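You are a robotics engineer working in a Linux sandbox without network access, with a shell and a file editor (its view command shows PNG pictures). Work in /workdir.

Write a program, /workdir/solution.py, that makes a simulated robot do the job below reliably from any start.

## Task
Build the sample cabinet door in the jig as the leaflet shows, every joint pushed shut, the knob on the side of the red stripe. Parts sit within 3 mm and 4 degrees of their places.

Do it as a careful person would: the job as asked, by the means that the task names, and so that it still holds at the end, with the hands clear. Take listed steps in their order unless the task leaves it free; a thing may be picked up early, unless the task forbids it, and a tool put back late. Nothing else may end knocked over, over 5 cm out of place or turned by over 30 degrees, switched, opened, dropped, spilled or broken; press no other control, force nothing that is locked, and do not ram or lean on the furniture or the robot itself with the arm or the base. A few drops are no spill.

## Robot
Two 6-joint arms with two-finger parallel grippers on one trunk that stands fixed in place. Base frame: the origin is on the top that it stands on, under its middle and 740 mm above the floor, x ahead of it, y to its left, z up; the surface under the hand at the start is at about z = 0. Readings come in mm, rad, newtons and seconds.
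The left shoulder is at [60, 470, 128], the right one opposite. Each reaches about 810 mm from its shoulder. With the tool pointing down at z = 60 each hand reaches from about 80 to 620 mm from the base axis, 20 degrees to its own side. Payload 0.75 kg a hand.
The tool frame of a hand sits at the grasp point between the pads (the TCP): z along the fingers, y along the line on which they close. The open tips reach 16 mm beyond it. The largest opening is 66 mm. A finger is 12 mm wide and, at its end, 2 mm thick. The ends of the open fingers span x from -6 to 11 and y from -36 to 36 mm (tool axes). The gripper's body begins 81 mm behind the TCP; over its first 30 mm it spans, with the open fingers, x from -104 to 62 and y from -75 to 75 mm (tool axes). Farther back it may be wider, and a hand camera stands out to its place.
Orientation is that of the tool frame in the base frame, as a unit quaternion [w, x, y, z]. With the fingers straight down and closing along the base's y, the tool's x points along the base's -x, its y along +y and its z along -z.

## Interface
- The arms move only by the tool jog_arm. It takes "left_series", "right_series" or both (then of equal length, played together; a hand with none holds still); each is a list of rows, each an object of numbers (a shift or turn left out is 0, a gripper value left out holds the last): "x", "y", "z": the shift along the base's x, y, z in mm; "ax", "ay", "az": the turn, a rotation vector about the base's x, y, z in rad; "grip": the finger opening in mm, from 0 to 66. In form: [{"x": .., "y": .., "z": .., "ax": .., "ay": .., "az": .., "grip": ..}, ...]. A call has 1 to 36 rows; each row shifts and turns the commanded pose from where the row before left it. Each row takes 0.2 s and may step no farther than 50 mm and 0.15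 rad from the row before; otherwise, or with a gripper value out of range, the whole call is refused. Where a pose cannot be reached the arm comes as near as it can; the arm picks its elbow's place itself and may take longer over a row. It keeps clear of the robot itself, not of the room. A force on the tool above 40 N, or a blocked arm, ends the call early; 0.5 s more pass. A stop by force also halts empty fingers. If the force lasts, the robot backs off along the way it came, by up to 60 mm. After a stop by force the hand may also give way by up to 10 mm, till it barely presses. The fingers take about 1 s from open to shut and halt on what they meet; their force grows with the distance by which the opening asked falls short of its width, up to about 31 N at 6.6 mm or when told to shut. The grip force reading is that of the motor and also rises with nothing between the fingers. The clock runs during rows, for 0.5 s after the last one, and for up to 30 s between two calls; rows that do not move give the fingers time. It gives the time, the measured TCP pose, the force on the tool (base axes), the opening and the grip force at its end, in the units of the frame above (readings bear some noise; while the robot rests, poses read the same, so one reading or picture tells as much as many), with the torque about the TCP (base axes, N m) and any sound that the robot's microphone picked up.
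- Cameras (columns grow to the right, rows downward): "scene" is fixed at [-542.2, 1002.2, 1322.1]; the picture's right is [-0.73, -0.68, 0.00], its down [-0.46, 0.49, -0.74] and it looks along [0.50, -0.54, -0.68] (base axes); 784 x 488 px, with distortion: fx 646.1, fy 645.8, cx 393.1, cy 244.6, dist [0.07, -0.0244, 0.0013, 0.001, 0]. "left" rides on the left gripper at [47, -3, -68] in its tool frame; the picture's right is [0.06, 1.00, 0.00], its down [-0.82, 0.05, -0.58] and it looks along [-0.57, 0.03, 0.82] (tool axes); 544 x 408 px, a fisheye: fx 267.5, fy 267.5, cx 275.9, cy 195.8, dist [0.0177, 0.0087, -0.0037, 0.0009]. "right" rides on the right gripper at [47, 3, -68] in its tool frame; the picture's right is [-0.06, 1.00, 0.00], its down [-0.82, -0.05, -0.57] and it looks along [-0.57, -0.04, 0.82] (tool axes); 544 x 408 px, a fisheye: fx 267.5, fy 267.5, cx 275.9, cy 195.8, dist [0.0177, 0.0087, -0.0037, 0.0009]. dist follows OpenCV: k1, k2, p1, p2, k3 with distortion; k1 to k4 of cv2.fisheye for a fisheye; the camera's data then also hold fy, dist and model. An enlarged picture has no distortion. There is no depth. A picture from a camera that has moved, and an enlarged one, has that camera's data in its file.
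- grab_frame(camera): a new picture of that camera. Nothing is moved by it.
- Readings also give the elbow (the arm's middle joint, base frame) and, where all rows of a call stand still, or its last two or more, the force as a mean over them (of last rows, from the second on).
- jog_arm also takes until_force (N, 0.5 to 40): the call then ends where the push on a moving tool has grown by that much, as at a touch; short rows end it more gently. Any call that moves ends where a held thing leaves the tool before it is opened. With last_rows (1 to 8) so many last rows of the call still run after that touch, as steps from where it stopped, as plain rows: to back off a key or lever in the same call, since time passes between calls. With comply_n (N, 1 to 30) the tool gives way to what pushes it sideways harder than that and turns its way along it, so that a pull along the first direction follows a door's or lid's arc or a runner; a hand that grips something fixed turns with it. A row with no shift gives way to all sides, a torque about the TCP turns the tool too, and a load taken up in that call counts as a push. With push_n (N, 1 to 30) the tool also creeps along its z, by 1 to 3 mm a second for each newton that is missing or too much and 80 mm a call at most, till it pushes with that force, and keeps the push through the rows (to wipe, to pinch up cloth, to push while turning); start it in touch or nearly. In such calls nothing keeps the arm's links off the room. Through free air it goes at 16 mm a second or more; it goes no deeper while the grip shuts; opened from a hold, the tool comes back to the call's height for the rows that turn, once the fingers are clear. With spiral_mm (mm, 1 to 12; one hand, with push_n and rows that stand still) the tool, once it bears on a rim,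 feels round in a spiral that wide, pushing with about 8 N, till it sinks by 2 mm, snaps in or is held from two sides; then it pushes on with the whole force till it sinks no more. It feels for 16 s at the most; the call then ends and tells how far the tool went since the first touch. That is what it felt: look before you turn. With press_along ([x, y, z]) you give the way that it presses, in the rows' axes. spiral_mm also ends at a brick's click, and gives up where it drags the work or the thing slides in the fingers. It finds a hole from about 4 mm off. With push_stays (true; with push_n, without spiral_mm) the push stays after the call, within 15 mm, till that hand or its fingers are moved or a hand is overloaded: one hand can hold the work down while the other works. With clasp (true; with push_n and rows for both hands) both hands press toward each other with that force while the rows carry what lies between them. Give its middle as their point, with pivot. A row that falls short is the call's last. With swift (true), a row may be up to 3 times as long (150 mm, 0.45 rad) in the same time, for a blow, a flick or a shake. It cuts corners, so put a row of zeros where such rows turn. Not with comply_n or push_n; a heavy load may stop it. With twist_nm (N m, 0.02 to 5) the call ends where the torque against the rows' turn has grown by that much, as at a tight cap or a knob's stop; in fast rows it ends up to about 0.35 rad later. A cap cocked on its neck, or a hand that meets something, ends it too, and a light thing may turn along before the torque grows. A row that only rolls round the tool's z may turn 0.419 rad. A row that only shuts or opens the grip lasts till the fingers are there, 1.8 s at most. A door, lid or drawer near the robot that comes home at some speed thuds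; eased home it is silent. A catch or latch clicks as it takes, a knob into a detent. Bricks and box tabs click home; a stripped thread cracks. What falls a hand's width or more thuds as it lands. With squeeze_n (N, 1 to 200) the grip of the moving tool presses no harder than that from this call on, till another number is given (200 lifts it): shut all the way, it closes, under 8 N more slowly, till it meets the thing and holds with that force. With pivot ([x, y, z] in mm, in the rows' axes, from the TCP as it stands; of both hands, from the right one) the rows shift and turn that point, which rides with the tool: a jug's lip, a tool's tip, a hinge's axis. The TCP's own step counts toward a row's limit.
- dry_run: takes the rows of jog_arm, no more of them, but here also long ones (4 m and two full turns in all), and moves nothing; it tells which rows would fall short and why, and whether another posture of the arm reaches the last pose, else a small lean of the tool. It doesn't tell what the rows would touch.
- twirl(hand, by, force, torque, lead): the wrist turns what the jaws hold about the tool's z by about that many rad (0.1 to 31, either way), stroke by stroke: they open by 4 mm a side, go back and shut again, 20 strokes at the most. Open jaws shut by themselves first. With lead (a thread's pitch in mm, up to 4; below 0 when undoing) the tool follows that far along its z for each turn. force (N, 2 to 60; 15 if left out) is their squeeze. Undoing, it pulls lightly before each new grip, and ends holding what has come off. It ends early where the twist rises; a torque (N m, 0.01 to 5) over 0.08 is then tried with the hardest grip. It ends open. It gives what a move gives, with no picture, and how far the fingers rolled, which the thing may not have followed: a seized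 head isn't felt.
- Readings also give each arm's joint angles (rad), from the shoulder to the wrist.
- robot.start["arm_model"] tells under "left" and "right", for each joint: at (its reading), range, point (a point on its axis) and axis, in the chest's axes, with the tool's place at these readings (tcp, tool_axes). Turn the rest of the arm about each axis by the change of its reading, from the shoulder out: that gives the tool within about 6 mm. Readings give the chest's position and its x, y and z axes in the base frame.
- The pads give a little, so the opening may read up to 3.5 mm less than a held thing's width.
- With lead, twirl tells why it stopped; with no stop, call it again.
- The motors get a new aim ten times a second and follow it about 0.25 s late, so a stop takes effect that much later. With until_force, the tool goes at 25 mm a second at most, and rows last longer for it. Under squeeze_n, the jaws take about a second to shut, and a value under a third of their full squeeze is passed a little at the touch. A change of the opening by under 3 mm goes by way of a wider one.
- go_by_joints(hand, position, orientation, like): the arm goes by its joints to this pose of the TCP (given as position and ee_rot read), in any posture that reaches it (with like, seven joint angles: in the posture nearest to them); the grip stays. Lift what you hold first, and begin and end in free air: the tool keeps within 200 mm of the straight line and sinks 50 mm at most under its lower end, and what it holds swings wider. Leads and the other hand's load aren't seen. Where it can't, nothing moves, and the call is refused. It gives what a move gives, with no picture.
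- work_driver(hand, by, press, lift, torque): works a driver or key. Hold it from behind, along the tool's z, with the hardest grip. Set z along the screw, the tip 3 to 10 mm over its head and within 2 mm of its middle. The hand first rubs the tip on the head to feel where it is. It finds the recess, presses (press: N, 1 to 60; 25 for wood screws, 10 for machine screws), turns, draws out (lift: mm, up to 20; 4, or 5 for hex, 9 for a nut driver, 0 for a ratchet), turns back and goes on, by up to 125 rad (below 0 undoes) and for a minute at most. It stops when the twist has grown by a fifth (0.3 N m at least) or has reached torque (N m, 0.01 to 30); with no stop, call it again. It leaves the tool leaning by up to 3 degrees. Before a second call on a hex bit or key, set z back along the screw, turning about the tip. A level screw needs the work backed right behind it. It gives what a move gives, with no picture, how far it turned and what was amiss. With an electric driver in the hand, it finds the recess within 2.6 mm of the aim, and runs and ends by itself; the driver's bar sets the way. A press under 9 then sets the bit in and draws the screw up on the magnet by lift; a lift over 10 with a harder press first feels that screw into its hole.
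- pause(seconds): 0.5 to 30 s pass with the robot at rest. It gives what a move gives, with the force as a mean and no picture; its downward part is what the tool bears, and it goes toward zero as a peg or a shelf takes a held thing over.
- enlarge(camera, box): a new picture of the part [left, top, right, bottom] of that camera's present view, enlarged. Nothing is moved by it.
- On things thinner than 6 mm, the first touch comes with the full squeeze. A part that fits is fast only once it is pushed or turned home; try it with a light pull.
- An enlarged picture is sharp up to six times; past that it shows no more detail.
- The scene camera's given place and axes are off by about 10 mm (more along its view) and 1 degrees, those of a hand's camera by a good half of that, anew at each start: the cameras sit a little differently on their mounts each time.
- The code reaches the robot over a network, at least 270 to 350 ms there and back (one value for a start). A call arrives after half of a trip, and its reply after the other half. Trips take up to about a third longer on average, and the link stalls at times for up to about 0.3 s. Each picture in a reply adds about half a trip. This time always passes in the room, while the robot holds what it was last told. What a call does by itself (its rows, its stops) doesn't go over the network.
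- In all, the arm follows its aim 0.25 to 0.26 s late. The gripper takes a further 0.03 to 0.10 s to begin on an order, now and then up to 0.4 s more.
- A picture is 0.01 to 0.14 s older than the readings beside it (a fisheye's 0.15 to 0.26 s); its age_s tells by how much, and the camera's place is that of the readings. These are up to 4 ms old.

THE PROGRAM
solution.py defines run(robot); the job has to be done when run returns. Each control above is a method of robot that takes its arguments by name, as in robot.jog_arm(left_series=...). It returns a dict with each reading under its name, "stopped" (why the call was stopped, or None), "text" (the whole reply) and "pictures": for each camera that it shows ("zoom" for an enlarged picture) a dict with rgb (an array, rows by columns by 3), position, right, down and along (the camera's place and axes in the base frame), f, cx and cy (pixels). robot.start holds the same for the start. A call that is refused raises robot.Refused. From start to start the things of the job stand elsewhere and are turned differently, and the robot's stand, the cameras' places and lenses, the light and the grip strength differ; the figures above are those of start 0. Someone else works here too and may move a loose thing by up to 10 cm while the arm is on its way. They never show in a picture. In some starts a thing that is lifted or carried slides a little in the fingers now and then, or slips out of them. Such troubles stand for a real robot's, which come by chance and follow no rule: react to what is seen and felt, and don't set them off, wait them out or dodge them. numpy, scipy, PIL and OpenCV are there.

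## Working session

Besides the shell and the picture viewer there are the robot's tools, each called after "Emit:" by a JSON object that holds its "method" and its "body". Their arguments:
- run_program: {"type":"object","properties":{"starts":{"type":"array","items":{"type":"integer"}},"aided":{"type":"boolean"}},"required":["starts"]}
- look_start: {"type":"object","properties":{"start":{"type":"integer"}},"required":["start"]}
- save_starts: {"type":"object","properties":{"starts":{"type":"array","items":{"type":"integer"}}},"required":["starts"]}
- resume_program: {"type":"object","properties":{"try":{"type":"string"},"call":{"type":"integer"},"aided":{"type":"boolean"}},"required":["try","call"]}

Start 0 reads:
time_s: 0.0
left_position: [355.5, 220.2, 221.0]
left_ee_rot: [-0.005, 0.001, 1.0, 0.004]
left_force: [-0.8, -0.3, -0.5]
left_moment: [0.0, 0.04, -0.02]
left_opening: 66.0
left_finger_force: 0.1
left_joint angles: [0.702, 0.101, 0.0, 1.47, 0.002, 1.583, 0.7]
left_elbow: [130.0, 411.8, 423.3]
right_position: [287.8, -35.8, 248.7]
right_ee_rot: [-0.003, -0.001, 1.0, -0.006]
right_force: [0.1, 1.0, 0.3]
right_moment: [0.02, 0.0, 0.03]
right_opening: 66.1
right_finger_force: 0.0
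right_joint angles: [1.087, 0.56, 0.0, 0.677, 0.002, 1.918, 1.086]
right_elbow: [155.4, -282.4, 349.6]
chest position: [0.0, -0.2, 128.0]
chest axes: [[1.0, -0.0004, 0.0], [0.0004, 1.0, 0.0], [0.0, 0.0, 1.0]]
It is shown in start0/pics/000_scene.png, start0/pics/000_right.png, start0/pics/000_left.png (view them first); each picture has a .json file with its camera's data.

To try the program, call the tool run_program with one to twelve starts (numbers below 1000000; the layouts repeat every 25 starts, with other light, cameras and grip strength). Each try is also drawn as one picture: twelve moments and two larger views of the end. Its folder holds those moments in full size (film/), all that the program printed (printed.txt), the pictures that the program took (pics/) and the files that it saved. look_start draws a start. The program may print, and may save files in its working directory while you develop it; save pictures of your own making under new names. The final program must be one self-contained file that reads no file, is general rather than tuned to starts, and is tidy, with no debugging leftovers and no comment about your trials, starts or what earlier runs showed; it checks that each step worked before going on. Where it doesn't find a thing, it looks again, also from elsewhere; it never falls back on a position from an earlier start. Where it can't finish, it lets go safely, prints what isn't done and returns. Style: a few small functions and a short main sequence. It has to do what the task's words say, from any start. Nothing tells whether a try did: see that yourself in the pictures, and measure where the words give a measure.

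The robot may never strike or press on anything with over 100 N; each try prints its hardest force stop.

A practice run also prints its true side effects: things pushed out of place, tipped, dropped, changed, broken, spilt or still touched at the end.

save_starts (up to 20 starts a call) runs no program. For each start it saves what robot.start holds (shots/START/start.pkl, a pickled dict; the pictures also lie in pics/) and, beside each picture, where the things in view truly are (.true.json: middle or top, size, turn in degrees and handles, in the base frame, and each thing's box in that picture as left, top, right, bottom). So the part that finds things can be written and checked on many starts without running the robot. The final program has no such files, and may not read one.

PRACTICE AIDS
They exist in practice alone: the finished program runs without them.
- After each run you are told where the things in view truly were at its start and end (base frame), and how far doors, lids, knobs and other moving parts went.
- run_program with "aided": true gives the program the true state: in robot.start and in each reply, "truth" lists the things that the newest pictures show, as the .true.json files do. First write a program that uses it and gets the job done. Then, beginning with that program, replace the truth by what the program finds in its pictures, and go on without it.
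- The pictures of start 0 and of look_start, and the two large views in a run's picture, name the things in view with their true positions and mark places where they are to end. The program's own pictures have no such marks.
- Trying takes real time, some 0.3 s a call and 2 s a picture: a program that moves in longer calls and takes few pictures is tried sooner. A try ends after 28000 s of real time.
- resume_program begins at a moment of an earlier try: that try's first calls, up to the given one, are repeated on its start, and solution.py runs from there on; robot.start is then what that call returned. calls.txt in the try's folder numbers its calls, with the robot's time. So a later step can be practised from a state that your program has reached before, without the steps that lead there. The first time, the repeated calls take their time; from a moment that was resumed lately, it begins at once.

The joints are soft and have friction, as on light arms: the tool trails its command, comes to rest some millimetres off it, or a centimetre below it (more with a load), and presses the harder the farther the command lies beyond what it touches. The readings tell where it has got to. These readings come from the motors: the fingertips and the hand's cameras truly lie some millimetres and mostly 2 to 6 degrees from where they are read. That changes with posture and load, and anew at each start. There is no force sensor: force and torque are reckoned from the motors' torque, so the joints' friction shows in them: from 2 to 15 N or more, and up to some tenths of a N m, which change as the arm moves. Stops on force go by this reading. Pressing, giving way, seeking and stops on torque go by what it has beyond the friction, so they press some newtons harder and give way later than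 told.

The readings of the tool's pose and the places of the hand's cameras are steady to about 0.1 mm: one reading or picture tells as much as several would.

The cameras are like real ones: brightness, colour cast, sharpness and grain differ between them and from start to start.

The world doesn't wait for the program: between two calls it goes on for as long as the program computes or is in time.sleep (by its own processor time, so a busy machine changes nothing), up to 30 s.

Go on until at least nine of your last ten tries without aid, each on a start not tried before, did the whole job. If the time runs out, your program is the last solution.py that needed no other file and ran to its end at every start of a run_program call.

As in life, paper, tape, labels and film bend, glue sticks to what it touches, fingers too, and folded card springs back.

```bash
cd /workdir && ls -laR . | head -50 && cat start0/pics/*.json && nproc && free -g && python3 -c "import cv2, scipy, numpy; print(cv2.__version__, scipy.__version__, numpy.__version__)"
```

```text
.:
total 16
drwxr-xr-x  4 agent agent 4096 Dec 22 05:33 .
drwxr-xr-x 22 root  root  4096 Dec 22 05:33 ..
drwxr-xr-x  2 agent agent 4096 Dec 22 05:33 pics
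drwxr-xr-x  3 agent agent 4096 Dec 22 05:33 start0

./pics:
total 8
drwxr-xr-x 2 agent agent 4096 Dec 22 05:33 .
drwxr-xr-x 4 agent agent 4096 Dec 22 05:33 ..

./start0:
total 12
drwxr-xr-x 3 agent agent 4096 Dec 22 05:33 .
drwxr-xr-x 4 agent agent 4096 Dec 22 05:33 ..
drwxr-xr-x 2 agent agent 4096 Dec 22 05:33 pics

./start0/pics:
total 1076
drwxr-xr-x 2 agent agent   4096 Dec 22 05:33 .
drwxr-xr-x 3 agent agent   4096 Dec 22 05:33 ..
-rw-r--r-- 1 agent agent    270 Jan  1  1970 000_left.json
-rw-r--r-- 1 agent agent 289676 Jan  1  1970 000_left.png
-rw-r--r-- 1 agent agent    273 Jan  1  1970 000_right.json
-rw-r--r-- 1 agent agent 281996 Jan  1  1970 000_right.png
-rw-r--r-- 1 agent agent    271 Jan  1  1970 000_scene.json
-rw-r--r-- 1 agent agent 507746 Jan  1  1970 000_scene.png
{"position": [308.1, 216.1, 290.4], "right": [-0.0583, 0.9983, 0.0063], "down": [0.822, 0.0444, 0.5678], "along": [0.5665, 0.0383, -0.8231], "f": 267.5, "cx": 275.9, "cy": 195.8, "fy": 267.5, "dist": [0.0177, 0.0087, -0.0037, 0.0009], "model": "fisheye", "age_s": 0.232}{"position": [241.3, -31.8, 317.1], "right": [0.0587, 0.9982, -0.0139], "down": [0.8205, -0.0402, 0.5703], "along": [0.5686, -0.0449, -0.8213], "f": 267.5, "cx": 275.9, "cy": 195.8, "fy": 267.5, "dist": [0.0177, 0.0087, -0.0037, 0.0009], "model": "fisheye", "age_s": 0.244}{"position": [-542.2, 1002.2, 1322.1], "right": [-0.7314, -0.6819, 0.0], "down": [-0.461, 0.4945, -0.7369], "along": [0.5025, -0.539, -0.676], "f": 646.1, "cx": 393.1, "cy": 244.6, "fy": 645.8, "dist": [0.07, -0.0244, 0.0013, 0.001, 0], "model": "radial", "age_s": 0.041}2
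               total        used        free      shared  buff/cache   available
Mem:               3           0           3           0           0           3
Swap:              0           0           0
4.12.0 1.16.1 2.3.5
```

View /workdir/start0/pics/000_scene.png

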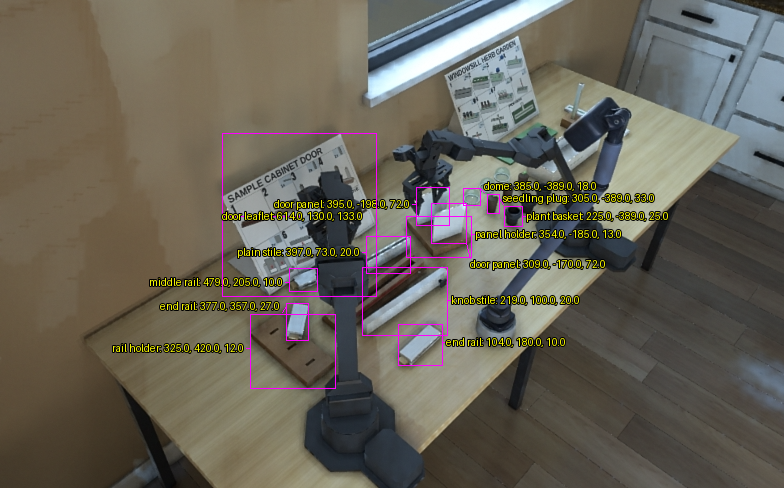

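View /workdir/start0/pics/000_right.png

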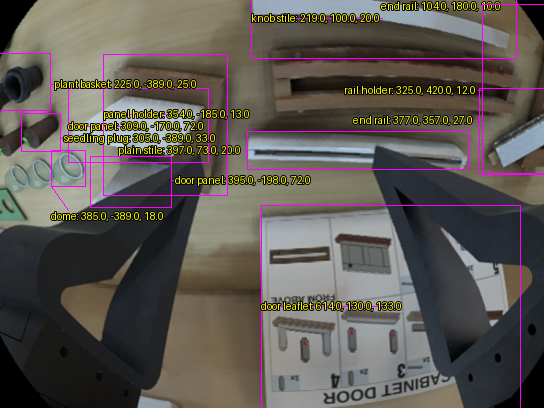

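View /workdir/start0/pics/000_left.png

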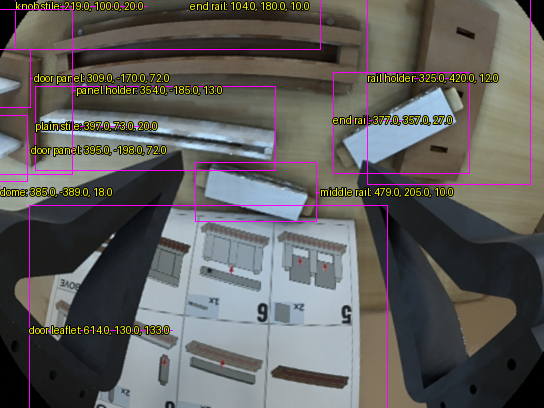

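Emit:
{"method": "save_starts", "body": {"starts": [0,1,2,3,4,5,6,7,8,9,10,11,12,13,14,15,16,17,18,19]}}

```text
shots/0: start.pkl, pics/000_scene.true.json, pics/000_right.true.json, pics/000_left.true.json
shots/1: start.pkl, pics/000_scene.true.json, pics/000_right.true.json, pics/000_left.true.json
shots/2: start.pkl, pics/000_scene.true.json, pics/000_right.true.json, pics/000_left.true.json
shots/3: start.pkl, pics/000_scene.true.json, pics/000_right.true.json, pics/000_left.true.json
shots/4: start.pkl, pics/000_scene.true.json, pics/000_right.true.json, pics/000_left.true.json
shots/5: start.pkl, pics/000_scene.true.json, pics/000_right.true.json, pics/000_left.true.json
shots/6: start.pkl, pics/000_scene.true.json, pics/000_right.true.json, pics/000_left.true.json
shots/7: start.pkl, pics/000_scene.true.json, pics/000_right.true.json, pics/000_left.true.json
shots/8: start.pkl, pics/000_scene.true.json, pics/000_right.true.json, pics/000_left.true.json
shots/9: start.pkl, pics/000_scene.true.json, pics/000_right.true.json, pics/000_left.true.json
shots/10: start.pkl, pics/000_scene.true.json, pics/000_right.true.json, pics/000_left.true.json
shots/11: start.pkl, pics/000_scene.true.json, pics/000_right.true.json, pics/000_left.true.json
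shots/12: start.pkl, pics/000_scene.true.json, pics/000_right.true.json, pics/000_left.true.json
shots/13: start.pkl, pics/000_scene.true.json, pics/000_right.true.json, pics/000_left.true.json
shots/14: start.pkl, pics/000_scene.true.json, pics/000_right.true.json, pics/000_left.true.json
shots/15: start.pkl, pics/000_scene.true.json, pics/000_right.true.json, pics/000_left.true.json
shots/16: start.pkl, pics/000_scene.true.json, pics/000_right.true.json, pics/000_left.true.json
shots/17: start.pkl, pics/000_scene.true.json, pics/000_right.true.json, pics/000_left.true.json
shots/18: start.pkl, pics/000_scene.true.json, pics/000_right.true.json, pics/000_left.true.json
shots/19: start.pkl, pics/000_scene.true.json, pics/000_right.true.json, pics/000_left.true.json
```

Emit:
{"method": "save_starts", "body": {"starts": [20,21,22,23,24]}}

```text
shots/20: start.pkl, pics/000_scene.true.json, pics/000_right.true.json, pics/000_left.true.json
shots/21: start.pkl, pics/000_scene.true.json, pics/000_right.true.json, pics/000_left.true.json
shots/22: start.pkl, pics/000_scene.true.json, pics/000_right.true.json, pics/000_left.true.json
shots/23: start.pkl, pics/000_scene.true.json, pics/000_right.true.json, pics/000_left.true.json
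shots/24: start.pkl, pics/000_scene.true.json, pics/000_right.true.json, pics/000_left.true.json
```

```bash
cd /workdir && ls -R shots/0 && cat shots/0/pics/000_scene.true.json && echo && cat shots/0/pics/000_left.true.json && python3 -c "
import pickle
s=pickle.load(open('shots/0/start.pkl','rb'))
for k,v in s.items():
    if k=='pictures':
        for c,p in v.items(): print(c,{a:(b if a!='rgb' else b.shape) for a,b in p.items()})
    else: print(k,v)
"
```

```text
shots/0:
pics
start.pkl

shots/0/pics:
000_left.json
000_left.png
000_left.true.json
000_right.json
000_right.png
000_right.true.json
000_scene.json
000_scene.png
000_scene.true.json
{"time_s": 0.0, "things": [{"name": "plain stile", "centre": [397.0, 73.0, 20.0], "size": [300.0, 19.0, 40.0], "yaw": -96.0, "tilt": 0, "foot_top_z": [0.0, 40.0], "box": [366, 236, 410, 273]}, {"name": "knob stile", "centre": [219.0, 100.0, 20.0], "size": [300.0, 38.0, 40.0], "yaw": -94.0, "tilt": 0, "foot_top_z": [0.0, 40.0], "box": [362, 267, 447, 335]}, {"name": "end rail", "centre": [104.0, 180.0, 10.0], "size": [40.0, 19.0, 152.0], "yaw": -177.0, "tilt": 90, "foot_top_z": [0.0, 19.0], "box": [398, 324, 442, 365]}, {"name": "end rail", "centre": [377.0, 357.0, 27.0], "size": [40.0, 19.0, 152.0], "yaw": -140.0, "tilt": 77, "foot_top_z": [-4.0, 58.0], "box": [286, 303, 308, 340]}, {"name": "middle rail", "centre": [479.0, 205.0, 10.0], "size": [40.0, 19.0, 152.0], "yaw": -14.0, "tilt": 90, "foot_top_z": [0.0, 19.0], "box": [289, 268, 317, 291]}, {"name": "door panel", "centre": [309.0, -170.0, 72.0], "size": [104.0, 6.0, 133.0], "yaw": -108.0, "tilt": 2, "foot_top_z": [5.0, 138.0], "box": [431, 203, 466, 243]}, {"name": "door panel", "centre": [395.0, -198.0, 72.0], "size": [104.0, 6.0, 133.0], "yaw": -108.0, "tilt": 2, "foot_top_z":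 [5.0, 138.0], "box": [416, 187, 449, 225]}, {"name": "rail holder", "centre": [325.0, 420.0, 12.0], "size": [90.0, 220.0, 23.0], "yaw": -90.0, "tilt": 0, "foot_top_z": [0.0, 23.0], "box": [250, 314, 335, 388]}, {"name": "panel holder", "centre": [354.0, -185.0, 13.0], "size": [136.0, 160.0, 25.0], "yaw": -108.0, "tilt": 0, "foot_top_z": [0.0, 25.0], "box": [406, 216, 471, 257]}, {"name": "door leaflet", "centre": [614.0, 130.0, 133.0], "size": [420.0, 193.0, 265.0], "yaw": -90.0, "tilt": 0, "foot_top_z": [0.0, 265.0], "box": [222, 133, 376, 296]}, {"name": "seedling plug", "centre": [305.0, -389.0, 33.0], "size": [34.0, 34.0, 66.0], "yaw": 10.0, "tilt": 0, "foot_top_z": [0.0, 66.0], "box": [487, 194, 499, 213]}, {"name": "plant basket", "centre": [225.0, -389.0, 25.0], "size": [52.0, 49.0, 49.0], "yaw": -90.0, "tilt": 0, "foot_top_z": [0.0, 49.0], "box": [504, 206, 522, 226]}, {"name": "dome", "centre": [385.0, -389.0, 18.0], "size": [51.0, 48.0, 36.0], "yaw": 180.0, "tilt": 0, "foot_top_z": [0.0, 37.0], "box": [463, 188, 480, 205]}]}
{"time_s": 0.0, "things": [{"name": "plain stile", "centre": [397.0, 73.0, 20.0], "size": [300.0, 19.0, 40.0], "yaw": -96.0, "tilt": 0, "foot_top_z": [0.0, 40.0], "box": [35, 86, 275, 170]}, {"name": "knob stile", "centre": [219.0, 100.0, 20.0], "size": [300.0, 38.0, 40.0], "yaw": -94.0, "tilt": 0, "foot_top_z": [0.0, 40.0], "box": [15, -81, 320, 49]}, {"name": "end rail", "centre": [104.0, 180.0, 10.0], "size": [40.0, 19.0, 152.0], "yaw": -177.0, "tilt": 90, "foot_top_z": [0.0, 19.0], "box": [190, -116, 312, -105]}, {"name": "end rail", "centre": [377.0, 357.0, 27.0], "size": [40.0, 19.0, 152.0], "yaw": -140.0, "tilt": 77, "foot_top_z": [-4.0, 58.0], "box": [333, 72, 469, 173]}, {"name": "middle rail", "centre": [479.0, 205.0, 10.0], "size":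 [40.0, 19.0, 152.0], "yaw": -14.0, "tilt": 90, "foot_top_z": [0.0, 19.0], "box": [195, 162, 316, 221]}, {"name": "door panel", "centre": [309.0, -170.0, 72.0], "size": [104.0, 6.0, 133.0], "yaw": -108.0, "tilt": 2, "foot_top_z": [5.0, 138.0], "box": [-29, 49, 30, 107]}, {"name": "door panel", "centre": [395.0, -198.0, 72.0], "size": [104.0, 6.0, 133.0], "yaw": -108.0, "tilt": 2, "foot_top_z": [5.0, 138.0], "box": [-37, 115, 27, 181]}, {"name": "rail holder", "centre": [325.0, 420.0, 12.0], "size": [90.0, 220.0, 23.0], "yaw": -90.0, "tilt": 0, "foot_top_z": [0.0, 23.0], "box": [367, -29, 530, 184]}, {"name": "panel holder", "centre": [354.0, -185.0, 13.0], "size": [136.0, 160.0, 25.0], "yaw": -108.0, "tilt": 0, "foot_top_z": [0.0, 25.0], "box": [-37, 9, 72, 174]}, {"name": "door leaflet", "centre": [614.0, 130.0, 133.0], "size": [420.0, 193.0, 265.0], "yaw": -90.0, "tilt": 0, "foot_top_z": [0.0, 265.0], "box": [29, 205, 387, 450]}, {"name": "seedling plug", "centre": [305.0, -389.0, 33.0], "size": [34.0, 34.0, 66.0], "yaw": 10.0, "tilt": 0, "foot_top_z": [0.0, 66.0]}, {"name": "plant basket", "centre": [225.0, -389.0, 25.0], "size": [52.0, 49.0, 49.0], "yaw": -90.0, "tilt": 0, "foot_top_z": [0.0, 49.0]}, {"name": "dome", "centre": [385.0, -389.0, 18.0], "size": [51.0, 48.0, 36.0], "yaw": 180.0, "tilt": 0, "foot_top_z": [0.0, 37.0], "box": [-33, 126, -29, 135]}]}stopped None
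text time_s: 0.0
left_position: [355.5, 220.2, 221.0]
left_ee_rot: [-0.005, 0.001, 1.0, 0.004]
left_force: [-0.8, -0.3, -0.5]
left_moment: [0.0, 0.04, -0.02]
left_opening: 66.0
left_finger_force: 0.1
left_joint angles: [0.702, 0.101, 0.0, 1.47, 0.002, 1.583, 0.7]
left_elbow: [130.0, 411.8, 423.3]
right_position: [287.8, -35.8, 248.7]
right_ee_rot: [-0.003, -0.001, 1.0, -0.006]
right_force: [0.1, 1.0, 0.3]
right_moment: [0.02, 0.0, 0.03]
right_opening: 66.1
right_finger_force: 0.0
right_joint angles: [1.087, 0.56, 0.0, 0.677, 0.002, 1.918, 1.086]
right_elbow: [155.4, -282.4, 349.6]
chest position: [0.0, -0.2, 128.0]
chest axes: [[1.0, -0.0004, 0.0], [0.0004, 1.0, 0.0], [0.0, 0.0, 1.0]]
time_s 0.0
left_position [355.5, 220.2, 221.0]
left_ee_rot [-0.005, 0.001, 1.0, 0.004]
left_force [-0.8, -0.3, -0.5]
left_moment [0.0, 0.04, -0.02]
left_opening 66.0
left_finger_force 0.1
left_joint angles [0.702, 0.101, 0.0, 1.47, 0.002, 1.583, 0.7]
left_elbow [130.0, 411.8, 423.3]
right_position [287.8, -35.8, 248.7]
right_ee_rot [-0.003, -0.001, 1.0, -0.006]
right_force [0.1, 1.0, 0.3]
right_moment [0.02, 0.0, 0.03]
right_opening 66.1
right_finger_force 0.0
right_joint angles [1.087, 0.56, 0.0, 0.677, 0.002, 1.918, 1.086]
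right_elbow [155.4, -282.4, 349.6]
chest position [0.0, -0.2, 128.0]
chest axes [[1.0, -0.0004, 0.0], [0.0004, 1.0, 0.0], [0.0, 0.0, 1.0]]
scene {'position': array([-542.2, 1002.2, 1322.1]), 'right': array([-0.7314, -0.6819,  0.    ]), 'down': array([-0.461 ,  0.4945, -0.7369]), 'along': array([ 0.5025, -0.539 , -0.676 ]), 'f': 646.1, 'cx': 393.1, 'cy': 244.6, 'fy': 645.8, 'dist': array([ 0.07  , -0.0244,  0.0013,  0.001 ,  0.    ]), 'model': 'radial', 'age_s': 0.041, 'rgb': (488, 784, 3)}
right {'position': array([241.3, -31.8, 317.1]), 'right': array([ 0.0587,  0.9982, -0.0139]), 'down': array([ 0.8205, -0.0402,  0.5703]), 'along': array([ 0.5686, -0.0449, -0.8213]), 'f': 267.5, 'cx': 275.9, 'cy': 195.8, 'fy': 267.5, 'dist': array([ 0.0177,  0.0087, -0.0037,  0.0009]), 'model': 'fisheye', 'age_s': 0.244, 'rgb': (408, 544, 3)}
left {'position': array([308.1, 216.1, 290.4]), 'right': array([-0.0583,  0.9983,  0.0063]), 'down': array([0.822 , 0.0444, 0.5678]), 'along': array([ 0.5665,  0.0383, -0.8231]), 'f': 267.5, 'cx': 275.9, 'cy': 195.8, 'fy': 267.5, 'dist': array([ 0.0177,  0.0087, -0.0037,  0.0009]), 'model': 'fisheye', 'age_s': 0.232, 'rgb': (408, 544, 3)}
arm_model {'left': {'at': [0.70092, 0.10036, 0.0, 1.46974, 0.00175, 1.58389, 0.699], 'range': [[-3.05433, 3.05433], [-1.81514, 1.22173], [0.0, 0.0], [0.03491, 3.10669], [-3.05433, 3.05433], [-1.8326, 2.19911], [-3.05433, 3.05433]], 'point': [[60.0, 470.0, -48.0], [60.0, 470.0, 0.0], [60.0, 470.0, 0.0], [128.3, 412.4, 292.6], [281.1, 283.4, 292.7], [357.5, 218.9, 292.7], [356.4, 219.6, 188.0]], 'axis': [[0.0, 0.0, -1.0], [0.6449, 0.7642, 0.0], [0.0, 0.0, 0.0], [0.6449, 0.7642, 0.0], [-0.7642, 0.6449, -0.0006], [0.6449, 0.7642, -0.0017], [0.0106, -0.0068, 0.9999]], 'slides': [False, False, False, False, False, False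, False], 'tcp': [355.5, 220.3, 93.0], 'tool_axes': [[-1.0, 0.0011, 0.0099], [0.0011, 1.0, 0.0067], [-0.0098, 0.0068, -0.9999]]}, 'right': {'at': [1.08734, 0.56112, 0.0, 0.67684, 0.0014, 1.91899, 1.08525], 'range': [[-3.05433, 3.05433], [-1.81514, 1.22173], [0.0, 0.0], [0.03491, 3.10669], [-3.05433, 3.05433], [-1.8326, 2.19911], [-3.05433, 3.05433]], 'point': [[60.0, -470.0, -48.0], [60.0, -470.0, 0.0], [60.0, -470.0, 0.0], [157.6, -284.0, 222.3], [245.5, -116.6, 287.7], [289.4, -33.0, 320.4], [288.5, -34.3, 215.6]], 'axis': [[0.0, 0.0, 1.0], [-0.8854, 0.4648, 0.0], [0.0, 0.0, 0.0], [-0.8854, 0.4648, 0.0], [0.4393, 0.8368, 0.3268], [-0.8856, 0.4644, 0.0013], [-0.0082, -0.0129, -0.9999]], 'slides': [False, False, False, False, False, False, False], 'tcp': [287.8, -35.5, 120.7], 'tool_axes': [[-1.0, -0.0018, 0.0074], [-0.0019, 0.9999, -0.0129], [-0.0074, -0.0129, -0.9999]]}}
```

```bash
cd /workdir && mkdir -p tmp && python3 -c "
import pickle,cv2,numpy as np
ims=[]
for i in range(25):
    s=pickle.load(open(f'shots/{i}/start.pkl','rb'))
    im=s['pictures']['scene']['rgb'][:,:,::-1].copy()
    cv2.putText(im,str(i),(10,30),0,1,(0,255,255),2)
    ims.append(im)
    print(i,im.shape,s['pictures']['scene']['position'],s['left_position'],s['right_position'],s['chest position'], s['arm_model']['left']['point'][1], s['arm_model']['right']['point'][1], s['pictures']['left']['rgb'].shape)
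for k in range(0,25,6):
    g=ims[k:k+6]
    while len(g)<6: g.append(np.zeros_like(ims[0]))
    cv2.imwrite(f'tmp/sc{k}.png',np.vstack([np.hstack(g[0:2]),np.hstack(g[2:4]),np.hstack(g[4:6])]))
"
python3 -c "
import json
for i in range(25):
    d=json.load(open(f'/workdir/shots/{i}/pics/000_scene.true.json'))
    print('---',i)
    for t in d['things']:
        print('  ',t['name'],t['centre'],t['size'],t['yaw'],t['tilt'])
" | head -150
```

```text
0 (488, 784, 3) [-542.2 1002.2 1322.1] [355.5, 220.2, 221.0] [287.8, -35.8, 248.7] [0.0, -0.2, 128.0] [60.0, 470.0, 0.0] [60.0, -470.0, 0.0] (408, 544, 3)
1 (488, 784, 3) [-302.4 -734.4 1133. ] [346.9, 72.7, 242.8] [306.3, -178.7, 277.0] [-0.1, -0.1, 128.1] [60.0, 470.0, 0.0] [60.0, -470.0, 0.0] (408, 544, 3)
2 (488, 784, 3) [-183.5 -566.5  710.6] [339.0, 103.3, 220.9] [324.4, -142.8, 256.5] [0.1, -0.1, 128.0] [60.0, 470.0, 0.0] [60.0, -470.0, 0.0] (408, 544, 3)
3 (488, 784, 3) [-436.3  690.7  834.7] [336.2, 112.3, 254.9] [367.5, -199.5, 221.2] [0.1, -0.1, 128.1] [60.0, 470.0, 0.0] [60.0, -470.0, 0.0] (408, 544, 3)
4 (488, 784, 3) [-361.9 -623.1 1250. ] [355.4, 220.6, 221.6] [395.9, -470.0, 216.7] [0.1, 0.1, 128.1] [60.0, 470.0, 0.0] [60.0, -470.0, 0.0] (408, 544, 3)
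5 (488, 784, 3) [-284.5 1043.5 1466.2] [348.4, 231.9, 221.5] [281.5, -67.0, 269.3] [0.1, 0.1, 128.0] [60.0, 470.0, 0.0] [60.0, -470.0, 0.0] (408, 544, 3)
6 (488, 784, 3) [ -65.6 1025.8 1039.9] [295.1, 297.0, 332.6] [289.4, -14.4, 220.1] [0.2, -0.0, 128.0] [60.0, 470.0, 0.0] [60.0, -470.0, 0.0] (408, 544, 3)
7 (488, 784, 3) [-425.3  823.3 1288.5] [337.4, 109.2, 247.4] [299.1, -189.1, 258.7] [-0.2, 0.1, 128.2] [60.0, 470.0, 0.0] [60.0, -470.0, 0.0] (408, 544, 3)
8 (488, 784, 3) [ -50.5 -787.5 1116. ] [330.1, 129.9, 253.9] [267.4, -113.3, 277.9] [-0.1, 0.0, 127.9] [60.0, 470.0, 0.0] [60.0, -470.0, 0.0] (408, 544, 3)
9 (488, 784, 3) [ -38.4 -341.3  993.8] [312.7, 278.7, 319.0] [285.0, -54.7, 257.1] [-0.1, -0.1, 127.8] [60.0, 470.0, 0.0] [60.0, -470.0, 0.0] (408, 544, 3)
10 (488, 784, 3) [-47.7 498.9 867.7] [427.1, 305.7, 220.7] [349.6, -57.5, 219.2] [0.0, -0.0, 127.9] [60.0, 470.0, 0.0] [60.0, -470.0, 0.0] (408, 544, 3)
11 (488, 784, 3) [  52.5  209.  1074.5] [352.3, 226.4, 222.3] [340.4, -98.0, 252.6] [-0.0, 0.0, 128.0] [60.0, 470.0, 0.0] [60.0, -470.0, 0.0] (408, 544, 3)
12 (488, 784, 3) [  89.5 -685.9  822.8] [365.7, 445.8, 271.7] [396.1, -469.6, 204.7] [0.1, 0.1, 128.0] [60.0, 470.0, 0.0] [60.0, -470.0, 0.0] (408, 544, 3)
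13 (488, 784, 3) [-440.9  805.8 1442.4] [362.6, 209.5, 220.7] [273.2, -96.2, 220.6] [-0.0, -0.0, 127.9] [60.0, 470.0, 0.0] [60.0, -470.0, 0.0] (408, 544, 3)
14 (488, 784, 3) [-289.5 -612.2  986.6] [318.0, 272.2, 279.9] [384.1, -635.1, 207.2] [0.1, -0.1, 128.1] [60.0, 470.0, 0.0] [60.0, -470.0, 0.0] (408, 544, 3)
15 (488, 784, 3) [-501.7  906.9 1563.4] [318.0, 157.2, 278.5] [348.3, -66.0, 219.2] [-0.1, 0.0, 128.1] [60.0, 470.0, 0.0] [60.0, -470.0, 0.0] (408, 544, 3)
16 (488, 784, 3) [ -10.5   56.8 1111.1] [329.2, 131.2, 253.4] [333.0, -119.8, 220.3] [-0.1, 0.3, 128.0] [60.0, 470.0, 0.0] [60.0, -470.0, 0.0] (408, 544, 3)
17 (488, 784, 3) [-273.6  930.5 1509.9] [299.5, 189.9, 290.8] [348.3, -63.6, 219.6] [-0.1, 0.0, 128.0] [60.0, 470.0, 0.0] [60.0, -470.0, 0.0] (408, 544, 3)
18 (488, 784, 3) [-194.4  570.   694.7] [320.0, 152.1, 221.2] [331.9, -123.7, 221.5] [-0.1, -0.2, 127.9] [60.0, 470.0, 0.0] [60.0, -470.0, 0.0] (408, 544, 3)
19 (488, 784, 3) [-359.7 -602.3  646.2] [324.9, 141.4, 221.3] [354.7, -222.0, 221.9] [-0.1, -0.1, 128.1] [60.0, 470.0, 0.0] [60.0, -470.0, 0.0] (408, 544, 3)
20 (488, 784, 3) [-434.1  759.3 1410.1] [349.3, 59.7, 219.1] [308.4, -282.4, 324.3] [-0.2, -0.1, 128.0] [60.0, 470.0, 0.0] [60.0, -470.0, 0.0] (408, 544, 3)
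21 (488, 784, 3) [-442.4 -786.7 1166.8] [342.9, 356.9, 302.2] [395.8, -469.4, 204.5] [-0.0, -0.1, 128.0] [60.0, 470.0, 0.0] [60.0, -470.0, 0.0] (408, 544, 3)
22 (488, 784, 3) [ -346.2 -1280.5  1146.9] [320.8, 150.3, 247.0] [396.3, -470.8, 240.6] [-0.1, -0.1, 127.9] [60.0, 470.0, 0.0] [60.0, -470.0, 0.0] (408, 544, 3)
23 (488, 784, 3) [ -277.3 -1155.9  1212.9] [342.0, 92.5, 220.3] [308.0, -174.8, 258.2] [-0.0, -0.2, 128.0] [60.0, 470.0, 0.0] [60.0, -470.0, 0.0] (408, 544, 3)
24 (488, 784, 3) [-178.3 -816.9 1050.2] [322.0, 148.1, 221.0] [385.9, -387.5, 204.6] [0.1, 0.0, 128.0] [60.0, 470.0, 0.0] [60.0, -470.0, 0.0] (408, 544, 3)
--- 0
   plain stile [397.0, 73.0, 20.0] [300.0, 19.0, 40.0] -96.0 0
   knob stile [219.0, 100.0, 20.0] [300.0, 38.0, 40.0] -94.0 0
   end rail [104.0, 180.0, 10.0] [40.0, 19.0, 152.0] -177.0 90
   end rail [377.0, 357.0, 27.0] [40.0, 19.0, 152.0] -140.0 77
   middle rail [479.0, 205.0, 10.0] [40.0, 19.0, 152.0] -14.0 90
   door panel [309.0, -170.0, 72.0] [104.0, 6.0, 133.0] -108.0 2
   door panel [395.0, -198.0, 72.0] [104.0, 6.0, 133.0] -108.0 2
   rail holder [325.0, 420.0, 12.0] [90.0, 220.0, 23.0] -90.0 0
   panel holder [354.0, -185.0, 13.0] [136.0, 160.0, 25.0] -108.0 0
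   door leaflet [614.0, 130.0, 133.0] [420.0, 193.0, 265.0] -90.0 0
   seedling plug [305.0, -389.0, 33.0] [34.0, 34.0, 66.0] 10.0 0
   plant basket [225.0, -389.0, 25.0] [52.0, 49.0, 49.0] -90.0 0
   dome [385.0, -389.0, 18.0] [51.0, 48.0, 36.0] 180.0 0
--- 1
   plain stile [428.0, -82.0, 20.0] [300.0, 19.0, 40.0] -91.0 0
   knob stile [106.0, -168.0, 20.0] [300.0, 38.0, 40.0] 161.0 0
   end rail [155.0, 82.0, 10.0] [40.0, 19.0, 152.0] 44.0 90
   end rail [483.0, 189.0, 10.0] [40.0, 19.0, 152.0] 179.0 90
   middle rail [377.0, 168.0, 10.0] [40.0, 19.0, 152.0] -93.0 90
   door panel [361.0, -354.0, 72.0] [104.0, 6.0, 133.0] -89.0 2
   door panel [451.0, -353.0, 72.0] [104.0, 6.0, 133.0] -89.0 2
   door leaflet [607.0, 36.0, 133.0] [420.0, 193.0, 265.0] -88.0 0
   rail holder [325.0, 270.0, 12.0] [90.0, 220.0, 23.0] -90.0 0
   panel holder [408.0, -354.0, 13.0] [136.0, 160.0, 25.0] -89.0 0
   seedling plug [305.0, -539.0, 33.0] [34.0, 34.0, 66.0] 10.0 0
   plant basket [225.0, -539.0, 25.0] [52.0, 49.0, 49.0] -90.0 0
   dome [385.0, -539.0, 18.0] [51.0, 48.0, 36.0] 180.0 0
--- 2
   plain stile [393.0, -56.0, 20.0] [300.0, 19.0, 40.0] -84.0 0
   knob stile [113.0, -8.0, 20.0] [300.0, 38.0, 40.0] 101.0 0
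   end rail [144.0, 330.0, 10.0] [40.0, 19.0, 152.0] 132.0 90
   end rail [411.0, 166.0, 10.0] [40.0, 19.0, 152.0] -116.0 90
   middle rail [456.0, -64.0, 10.0] [40.0, 19.0, 152.0] 177.0 90
   door panel [145.0, -302.0, 72.0] [104.0, 6.0, 133.0] -90.0 2
   door panel [235.0, -303.0, 72.0] [104.0, 6.0, 133.0] -90.0 2
   rail holder [325.0, 270.0, 12.0] [90.0, 220.0, 23.0] -90.0 0
   panel holder [192.0, -303.0, 13.0] [136.0, 160.0, 25.0] -90.0 0
   door leaflet [614.0, -20.0, 133.0] [420.0, 193.0, 265.0] -90.0 0
--- 3
   plain stile [432.0, -149.0, 20.0] [300.0, 19.0, 40.0] 78.0 0
   knob stile [181.0, 1.0, 20.0] [300.0, 38.0, 40.0] 72.0 0
   end rail [188.0, 188.0, 10.0] [40.0, 19.0, 152.0] 65.0 90
   end rail [443.0, 98.0, 10.0] [40.0, 19.0, 152.0] 72.0 90
   middle rail [391.0, 200.0, 10.0] [40.0, 19.0, 152.0] -86.0 90
   door panel [182.0, -250.0, 72.0] [104.0, 6.0, 133.0] -127.0 2
   door panel [254.0, -304.0, 72.0] [104.0, 6.0, 133.0] -127.0 2
   panel holder [219.0, -278.0, 13.0] [136.0, 160.0, 25.0] -127.0 0
   rail holder [325.0, 270.0, 12.0] [90.0, 220.0, 23.0] -90.0 0
   door leaflet [614.0, -20.0, 133.0] [420.0, 193.0, 265.0] -90.0 0
   dome [385.0, -539.0, 18.0] [51.0, 48.0, 36.0] 180.0 0
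   seedling plug [305.0, -539.0, 33.0] [34.0, 34.0, 66.0] 10.0 0
   plant basket [225.0, -539.0, 25.0] [52.0, 49.0, 49.0] -90.0 0
--- 4
   plain stile [348.0, 36.0, 20.0] [300.0, 19.0, 40.0] -88.0 0
   knob stile [139.0, -162.0, 20.0] [300.0, 38.0, 40.0] 79.0 0
   end rail [69.0, 143.0, 10.0] [40.0, 19.0, 152.0] 136.0 90
   end rail [427.0, 116.0, 10.0] [40.0, 19.0, 152.0] 7.0 90
   middle rail [294.0, 447.0, 10.0] [40.0, 19.0, 152.0] -172.0 90
   door panel [244.0, -290.0, 72.0] [104.0, 6.0, 133.0] -100.0 2
   door panel [333.0, -305.0, 72.0] [104.0, 6.0, 133.0] -100.0 2
   dome [335.0, -539.0, 18.0] [51.0, 48.0, 36.0] 180.0 0
   rail holder [271.0, 289.0, 12.0] [90.0, 220.0, 23.0] -86.0 0
   seedling plug [255.0, -539.0, 33.0] [34.0, 34.0, 66.0] 10.0 0
   dome [335.0, -622.0, 18.0] [51.0, 48.0, 36.0] 180.0 0
   seedling plug [255.0, -622.0, 33.0] [34.0, 34.0, 66.0] -40.0 0
   panel holder [291.0, -298.0, 13.0] [136.0, 160.0, 25.0] -100.0 0
   plant basket [183.0, -543.0, 25.0] [52.0, 49.0, 49.0] -90.0 0
   dome [335.0, -705.0, 18.0] [51.0, 48.0, 36.0] 180.0 0
   plant basket [175.0, -622.0, 25.0] [52.0, 49.0, 49.0] -90.0 0
--- 5
   plain stile [391.0, 5.0, 20.0] [300.0, 19.0, 40.0] 94.0 0
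   knob stile [226.0, 86.0, 20.0] [300.0, 38.0, 40.0] -89.0 0
   end rail [111.0, 48.0, 10.0] [40.0, 19.0, 152.0] -153.0 90
   end rail [457.0, 176.0, 10.0] [40.0, 19.0, 152.0] -3.0 90
   middle rail [292.0, 438.0, 10.0] [40.0, 19.0, 152.0] 118.0 90
   door panel [221.0, -286.0, 72.0] [104.0, 6.0, 133.0] -119.0 2
   door panel [300.0, -330.0, 72.0] [104.0, 6.0, 133.0] -119.0 2
   rail holder [325.0, 320.0, 12.0] [90.0, 220.0, 23.0] -90.0 0
   door leaflet [620.0, 35.0, 133.0] [420.0, 193.0, 265.0] -90.0 0
   panel holder [262.0, -309.0, 13.0] [136.0, 160.0, 25.0] -119.0 0
--- 6
   plain stile [423.0, 93.0, 20.0] [300.0, 19.0, 40.0] -106.0 0
   knob stile [150.0, 207.0, 20.0] [300.0, 38.0, 40.0] -67.0 0
   end rail [388.0, 327.0, 10.0] [40.0, 19.0, 152.0] -90.0 90
   end rail [526.0, 465.0, 10.0] [40.0, 19.0, 152.0] -3.0 90
   middle rail [415.0, 281.0, 12.0] [40.0, 19.0, 152.0] 85.0 87
   door panel [263.0, -157.0, 72.0] [104.0, 6.0, 133.0] -121.0 2
   door panel [340.0, -203.0, 72.0] [104.0, 6.0, 133.0] -121.0 2
   panel holder [303.0, -181.0, 13.0] [136.0, 160.0, 25.0] -121.0 0
   rail holder [325.0, 420.0, 12.0] [90.0, 220.0, 23.0] -90.0 0
   door leaflet [620.0, 130.0, 133.0] [420.0, 193.0, 265.0] -90.0 0
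   seedling plug [305.0, -389.0, 33.0] [34.0, 34.0, 66.0] 10.0 0
   plant basket [225.0, -389.0, 25.0] [52.0, 49.0, 49.0] -90.0 0
   dome [385.0, -389.0, 18.0] [51.0, 48.0, 36.0] 180.0 0
--- 7
   plain stile [383.0, -16.0, 20.0] [300.0, 19.0, 40.0] -88.0 0
   knob stile [151.0, -121.0, 20.0] [300.0, 38.0, 40.0] -82.0 0
   end rail [222.0, 100.0, 10.0] [40.0, 19.0, 152.0] -12.0 90
   end rail [467.0, 131.0, 10.0] [40.0, 19.0, 152.0] -178.0 90
   middle rail [432.0, 39.0, 10.0] [40.0, 19.0, 152.0] 15.0 90
   door panel [265.0, -355.0, 72.0] [104.0, 6.0, 133.0] -83.0 2
   door panel [355.0, -345.0, 72.0] [104.0, 6.0, 133.0] -83.0 2
   rail holder [299.0, 239.0, 12.0] [90.0, 220.0, 23.0] -81.0 0
   panel holder [312.0, -350.0, 13.0] [136.0, 160.0, 25.0] -83.0 0
   door leaflet [620.0, -66.0, 133.0] [420.0, 193.0, 265.0] -90.0 0
--- 8
   plain stile [409.0, -72.0, 20.0] [300.0, 19.0, 40.0] -91.0 0
   knob stile [148.0, 42.0, 20.0] [300.0, 38.0, 40.0] 78.0 0
   end rail [252.0, 408.0, 10.0] [40.0, 19.0, 152.0] 42.0 90
   end rail [472.0, -62.0, 10.0] [40.0, 19.0, 152.0] -171.0 90
   middle rail [447.0, 118.0, 10.0] [40.0, 19.0, 152.0] 50.0 90
   door panel [227.0, -389.0, 72.0] [104.0, 6.0, 133.0] -67.0 2
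   door panel [309.0, -353.0, 72.0] [104.0, 6.0, 133.0] -67.0 2
   rail holder [325.0, 220.0, 12.0] [90.0, 220.0, 23.0] -90.0 0
   panel holder [270.0, -370.0, 13.0] [136.0, 160.0, 25.0] -67.0 0
   door leaflet [614.0, -70.0, 133.0] [420.0, 193.0, 265.0] -90.0 0
--- 9
   plain stile [462.0, -88.0, 20.0] [300.0, 19.0, 40.0] -86.0 0
   knob stile [149.0, -123.0, 20.0] [300.0, 38.0, 40.0] -94.0 0
   end rail [601.0, 489.0, 10.0] [40.0, 19.0, 152.0] -105.0 90
   end rail [38.0, 149.0, 10.0] [40.0, 19.0, 152.0] -174.0 90
   middle rail [473.0, 431.0, 10.0] [40.0, 19.0, 152.0] -82.0 90
   door panel [231.0, -255.0, 72.0] [104.0, 6.0, 133.0] -87.0 2
   door panel [321.0, -251.0, 72.0] [104.0, 6.0, 133.0] -87.0 2
   rail holder [325.0, 320.0, 12.0] [90.0, 220.0, 23.0] -90.0 0
   panel holder [278.0, -253.0, 13.0] [136.0, 160.0, 25.0] -87.0 0
   door leaflet [616.0, 95.0, 133.0] [420.0, 193.0, 265.0] -88.0 0
--- 10
   plain stile [428.0, 59.0, 20.0] [300.0, 19.0, 40.0] 80.0 0
   knob stile [143.0, 17.0, 20.0] [300.0, 38.0, 40.0] -105.0 0
   end rail [209.0, 223.0, 20.0] [40.0, 19.0, 152.0] -41.0 90
   end rail [366.0, 105.0, 16.0] [40.0, 19.0, 152.0] -1.0 90
   middle rail [103.0, 279.0, 10.0] [40.0, 19.0, 152.0] 1.0 90
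   door panel [296.0, -224.0, 72.0] [104.0, 6.0, 133.0] -95.0 2
   door panel [386.0, -232.0, 72.0] [104.0, 6.0, 133.0] -95.0 2
   rail holder [325.0, 320.0, 12.0] [90.0, 220.0, 23.0] -90.0 0
   panel holder [343.0, -228.0, 13.0] [136.0, 160.0, 25.0] -95.0 0
   door leaflet [600.0, 78.0, 133.0] [420.0, 193.0, 265.0] -95.0 0
--- 11
   plain stile [457.0, 7.0, 20.0] [300.0, 19.0, 40.0] -99.0 0
   knob stile [186.0, 26.0, 20.0] [300.0, 38.0, 40.0] -98.0 0
   end rail [517.0, 261.0, 10.0] [40.0, 19.0, 152.0] -28.0 90
   end rail [26.0, 228.0, 10.0] [40.0, 19.0, 152.0] -53.0 90
   middle rail [233.0, 227.0, 10.0] [40.0, 19.0, 152.0] 98.0 90
   door panel [214.0, -287.0, 72.0] [104.0, 6.0, 133.0] -123.0 2
   door panel [290.0, -335.0, 72.0] [104.0, 6.0, 133.0] -123.0 2
   rail holder [325.0, 320.0, 12.0] [90.0, 220.0, 23.0] -90.0 0
   door leaflet [605.0, -74.0, 133.0] [420.0, 193.0, 265.0] -89.0 0
   panel holder [254.0, -312.0, 13.0] [136.0, 160.0, 25.0] -123.0 0Exception ignored on flushing sys.stdout:
BrokenPipeError: [Errno 32] Broken pipe
```

View /workdir/tmp/sc0.png

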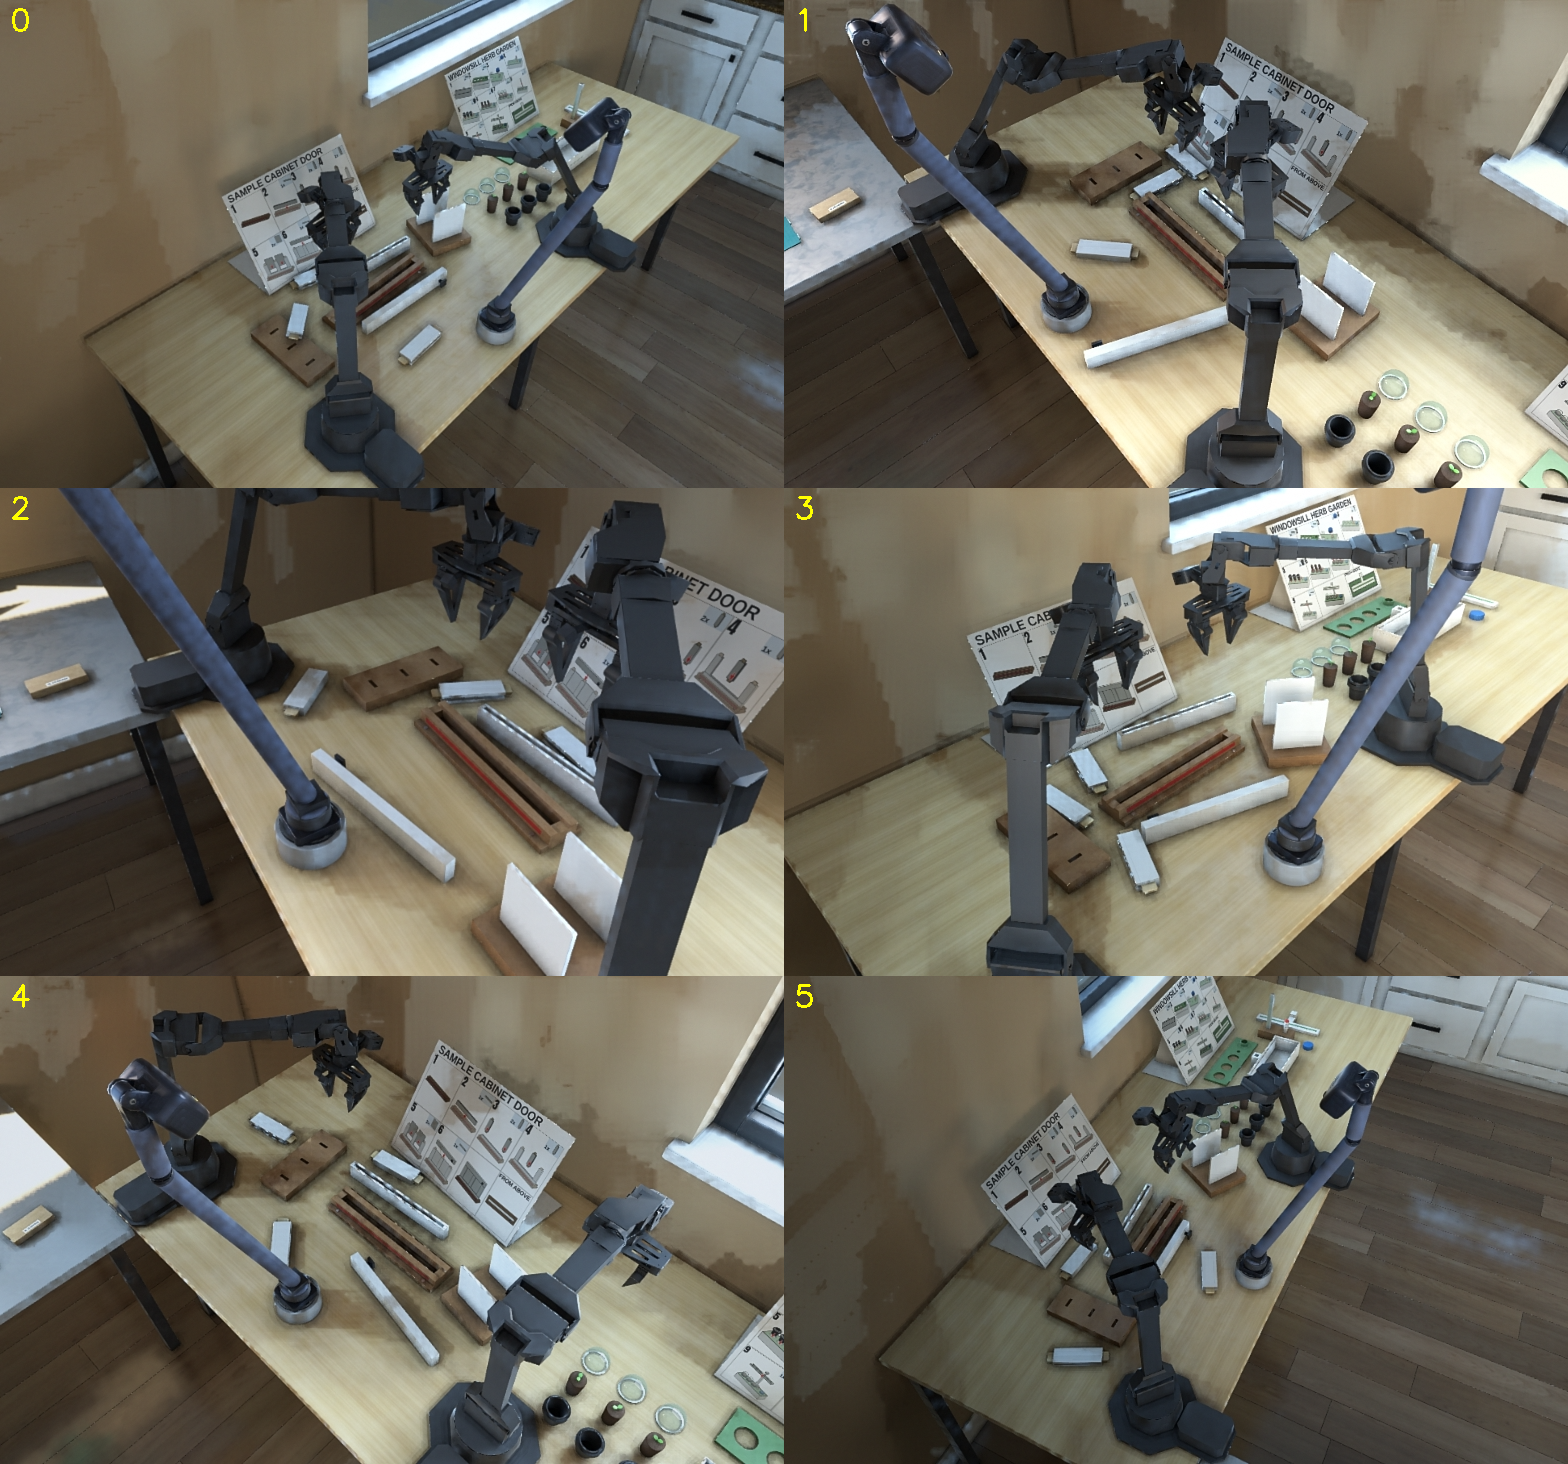

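```bash
cd /workdir && python3 -c "
import json
for i in range(12,25):
    d={}
    for c in ['scene','left','right']:
        for t in json.load(open(f'/workdir/shots/{i}/pics/000_{c}.true.json'))['things']:
            d[(t['name'],tuple(t['centre']))]=t
    print('---',i, '; '.join(f\"{t['name']} {[int(v) for v in t['centre']]} {int(t['yaw'])} {t['tilt']}\" for t in d.values() if t['name'] not in ('dome','seedling plug','plant basket','door panel')))
"
```

```text
--- 12 plain stile [395, 176, 20] 102 0; knob stile [141, 169, 20] 114 0; end rail [534, 415, 10] -139 90; end rail [365, 592, 10] -178 90; middle rail [272, 628, 10] -6 90
--- 13 plain stile [428, -37, 20] 102 0; knob stile [117, 164, 20] 87 0; end rail [391, 188, 10] 102 90; end rail [225, 114, 10] 150 90; middle rail [217, 356, 10] -85 90; rail holder [325, 270, 12] -90 0; door leaflet [606, 68, 133] -88 0; panel holder [249, -358, 13] -127 0
--- 14 plain stile [221, -27, 20] -96 0; knob stile [127, 63, 20] 96 0; end rail [312, 438, 10] -128 90; end rail [404, 174, 10] -14 90; middle rail [48, 226, 10] 5 90; rail holder [325, 320, 12] -90 0
--- 15 plain stile [390, -162, 20] -86 0; knob stile [151, 97, 20] -90 0; end rail [15, 255, 10] 82 90; end rail [456, 171, 10] -17 90; middle rail [527, 412, 10] 53 90; panel holder [248, -279, 13] -72 0; rail holder [325, 320, 12] -90 0; door leaflet [614, 82, 133] -90 0
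--- 16 plain stile [421, -51, 20] -117 0; knob stile [224, -59, 20] -85 0; end rail [105, 50, 10] -161 90; end rail [409, 141, 10] -180 90; middle rail [537, 261, 10] -75 90; rail holder [341, 266, 12] -85 0; panel holder [449, -283, 13] -92 0; door leaflet [616, 24, 133] -89 0
--- 17 plain stile [422, 3, 20] 89 0; knob stile [185, -4, 20] 63 0; end rail [270, 447, 10] 120 90; end rail [517, 400, 10] -88 90; middle rail [478, 116, 10] 161 90; door leaflet [618, 32, 133] -90 0; panel holder [202, -244, 13] -100 0; rail holder [325, 320, 12] -90 0
--- 18 plain stile [416, -95, 20] -111 0; knob stile [165, -149, 20] 64 0; end rail [375, 136, 10] -91 90; end rail [150, 145, 10] -172 90; middle rail [214, 330, 10] 139 90; rail holder [325, 220, 12] -90 0; panel holder [379, -361, 13] -60 0; door leaflet [604, 0, 133] -91 0
--- 19 plain stile [119, -121, 20] 89 0; knob stile [438, -100, 20] 105 0; end rail [273, 405, 10] 9 90; end rail [116, 249, 10] 137 90; middle rail [518, 222, 10] 175 90; rail holder [325, 220, 12] -90 0; panel holder [381, -406, 13] -76 0; door leaflet [612, -100, 133] -89 0
--- 20 plain stile [466, -119, 20] 93 0; knob stile [95, -24, 20] 94 0; end rail [380, 58, 16] -165 90; end rail [384, 266, 10] 3 90; middle rail [378, -87, 10] -180 90; rail holder [239, 267, 12] -109 0; door leaflet [609, -84, 133] -91 0; panel holder [308, -389, 13] -68 0
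--- 21 plain stile [454, 190, 20] -89 0; knob stile [226, 185, 20] -88 0; end rail [112, 154, 10] 39 90; end rail [491, 515, 10] -15 90; middle rail [95, 322, 10] 94 90
--- 22 plain stile [372, -60, 20] -76 0; knob stile [109, 72, 20] -95 0; end rail [425, 191, 10] 157 90; end rail [370, 402, 10] -71 90; middle rail [458, 316, 10] -134 90; rail holder [275, 270, 12] -90 0; panel holder [231, -353, 13] -57 0; door leaflet [564, -20, 133] -90 0
--- 23 plain stile [437, -149, 20] -89 0; knob stile [220, 91, 20] 17 0; end rail [328, 374, 10] -19 90; end rail [450, 78, 10] -31 90; middle rail [373, 261, 10] -9 90; rail holder [205, 222, 12] -86 0; panel holder [297, -356, 13] -83 0; door leaflet [614, -70, 133] -90 0
--- 24 plain stile [435, -112, 20] -94 0; knob stile [139, -55, 20] 91 0; end rail [556, 247, 10] 1 90; end rail [364, 31, 32] -105 70; middle rail [433, 319, 10] 59 90; rail holder [325, 220, 12] -90 0; panel holder [251, -366, 13] -69 0; door leaflet [614, -70, 133] -90 0
```

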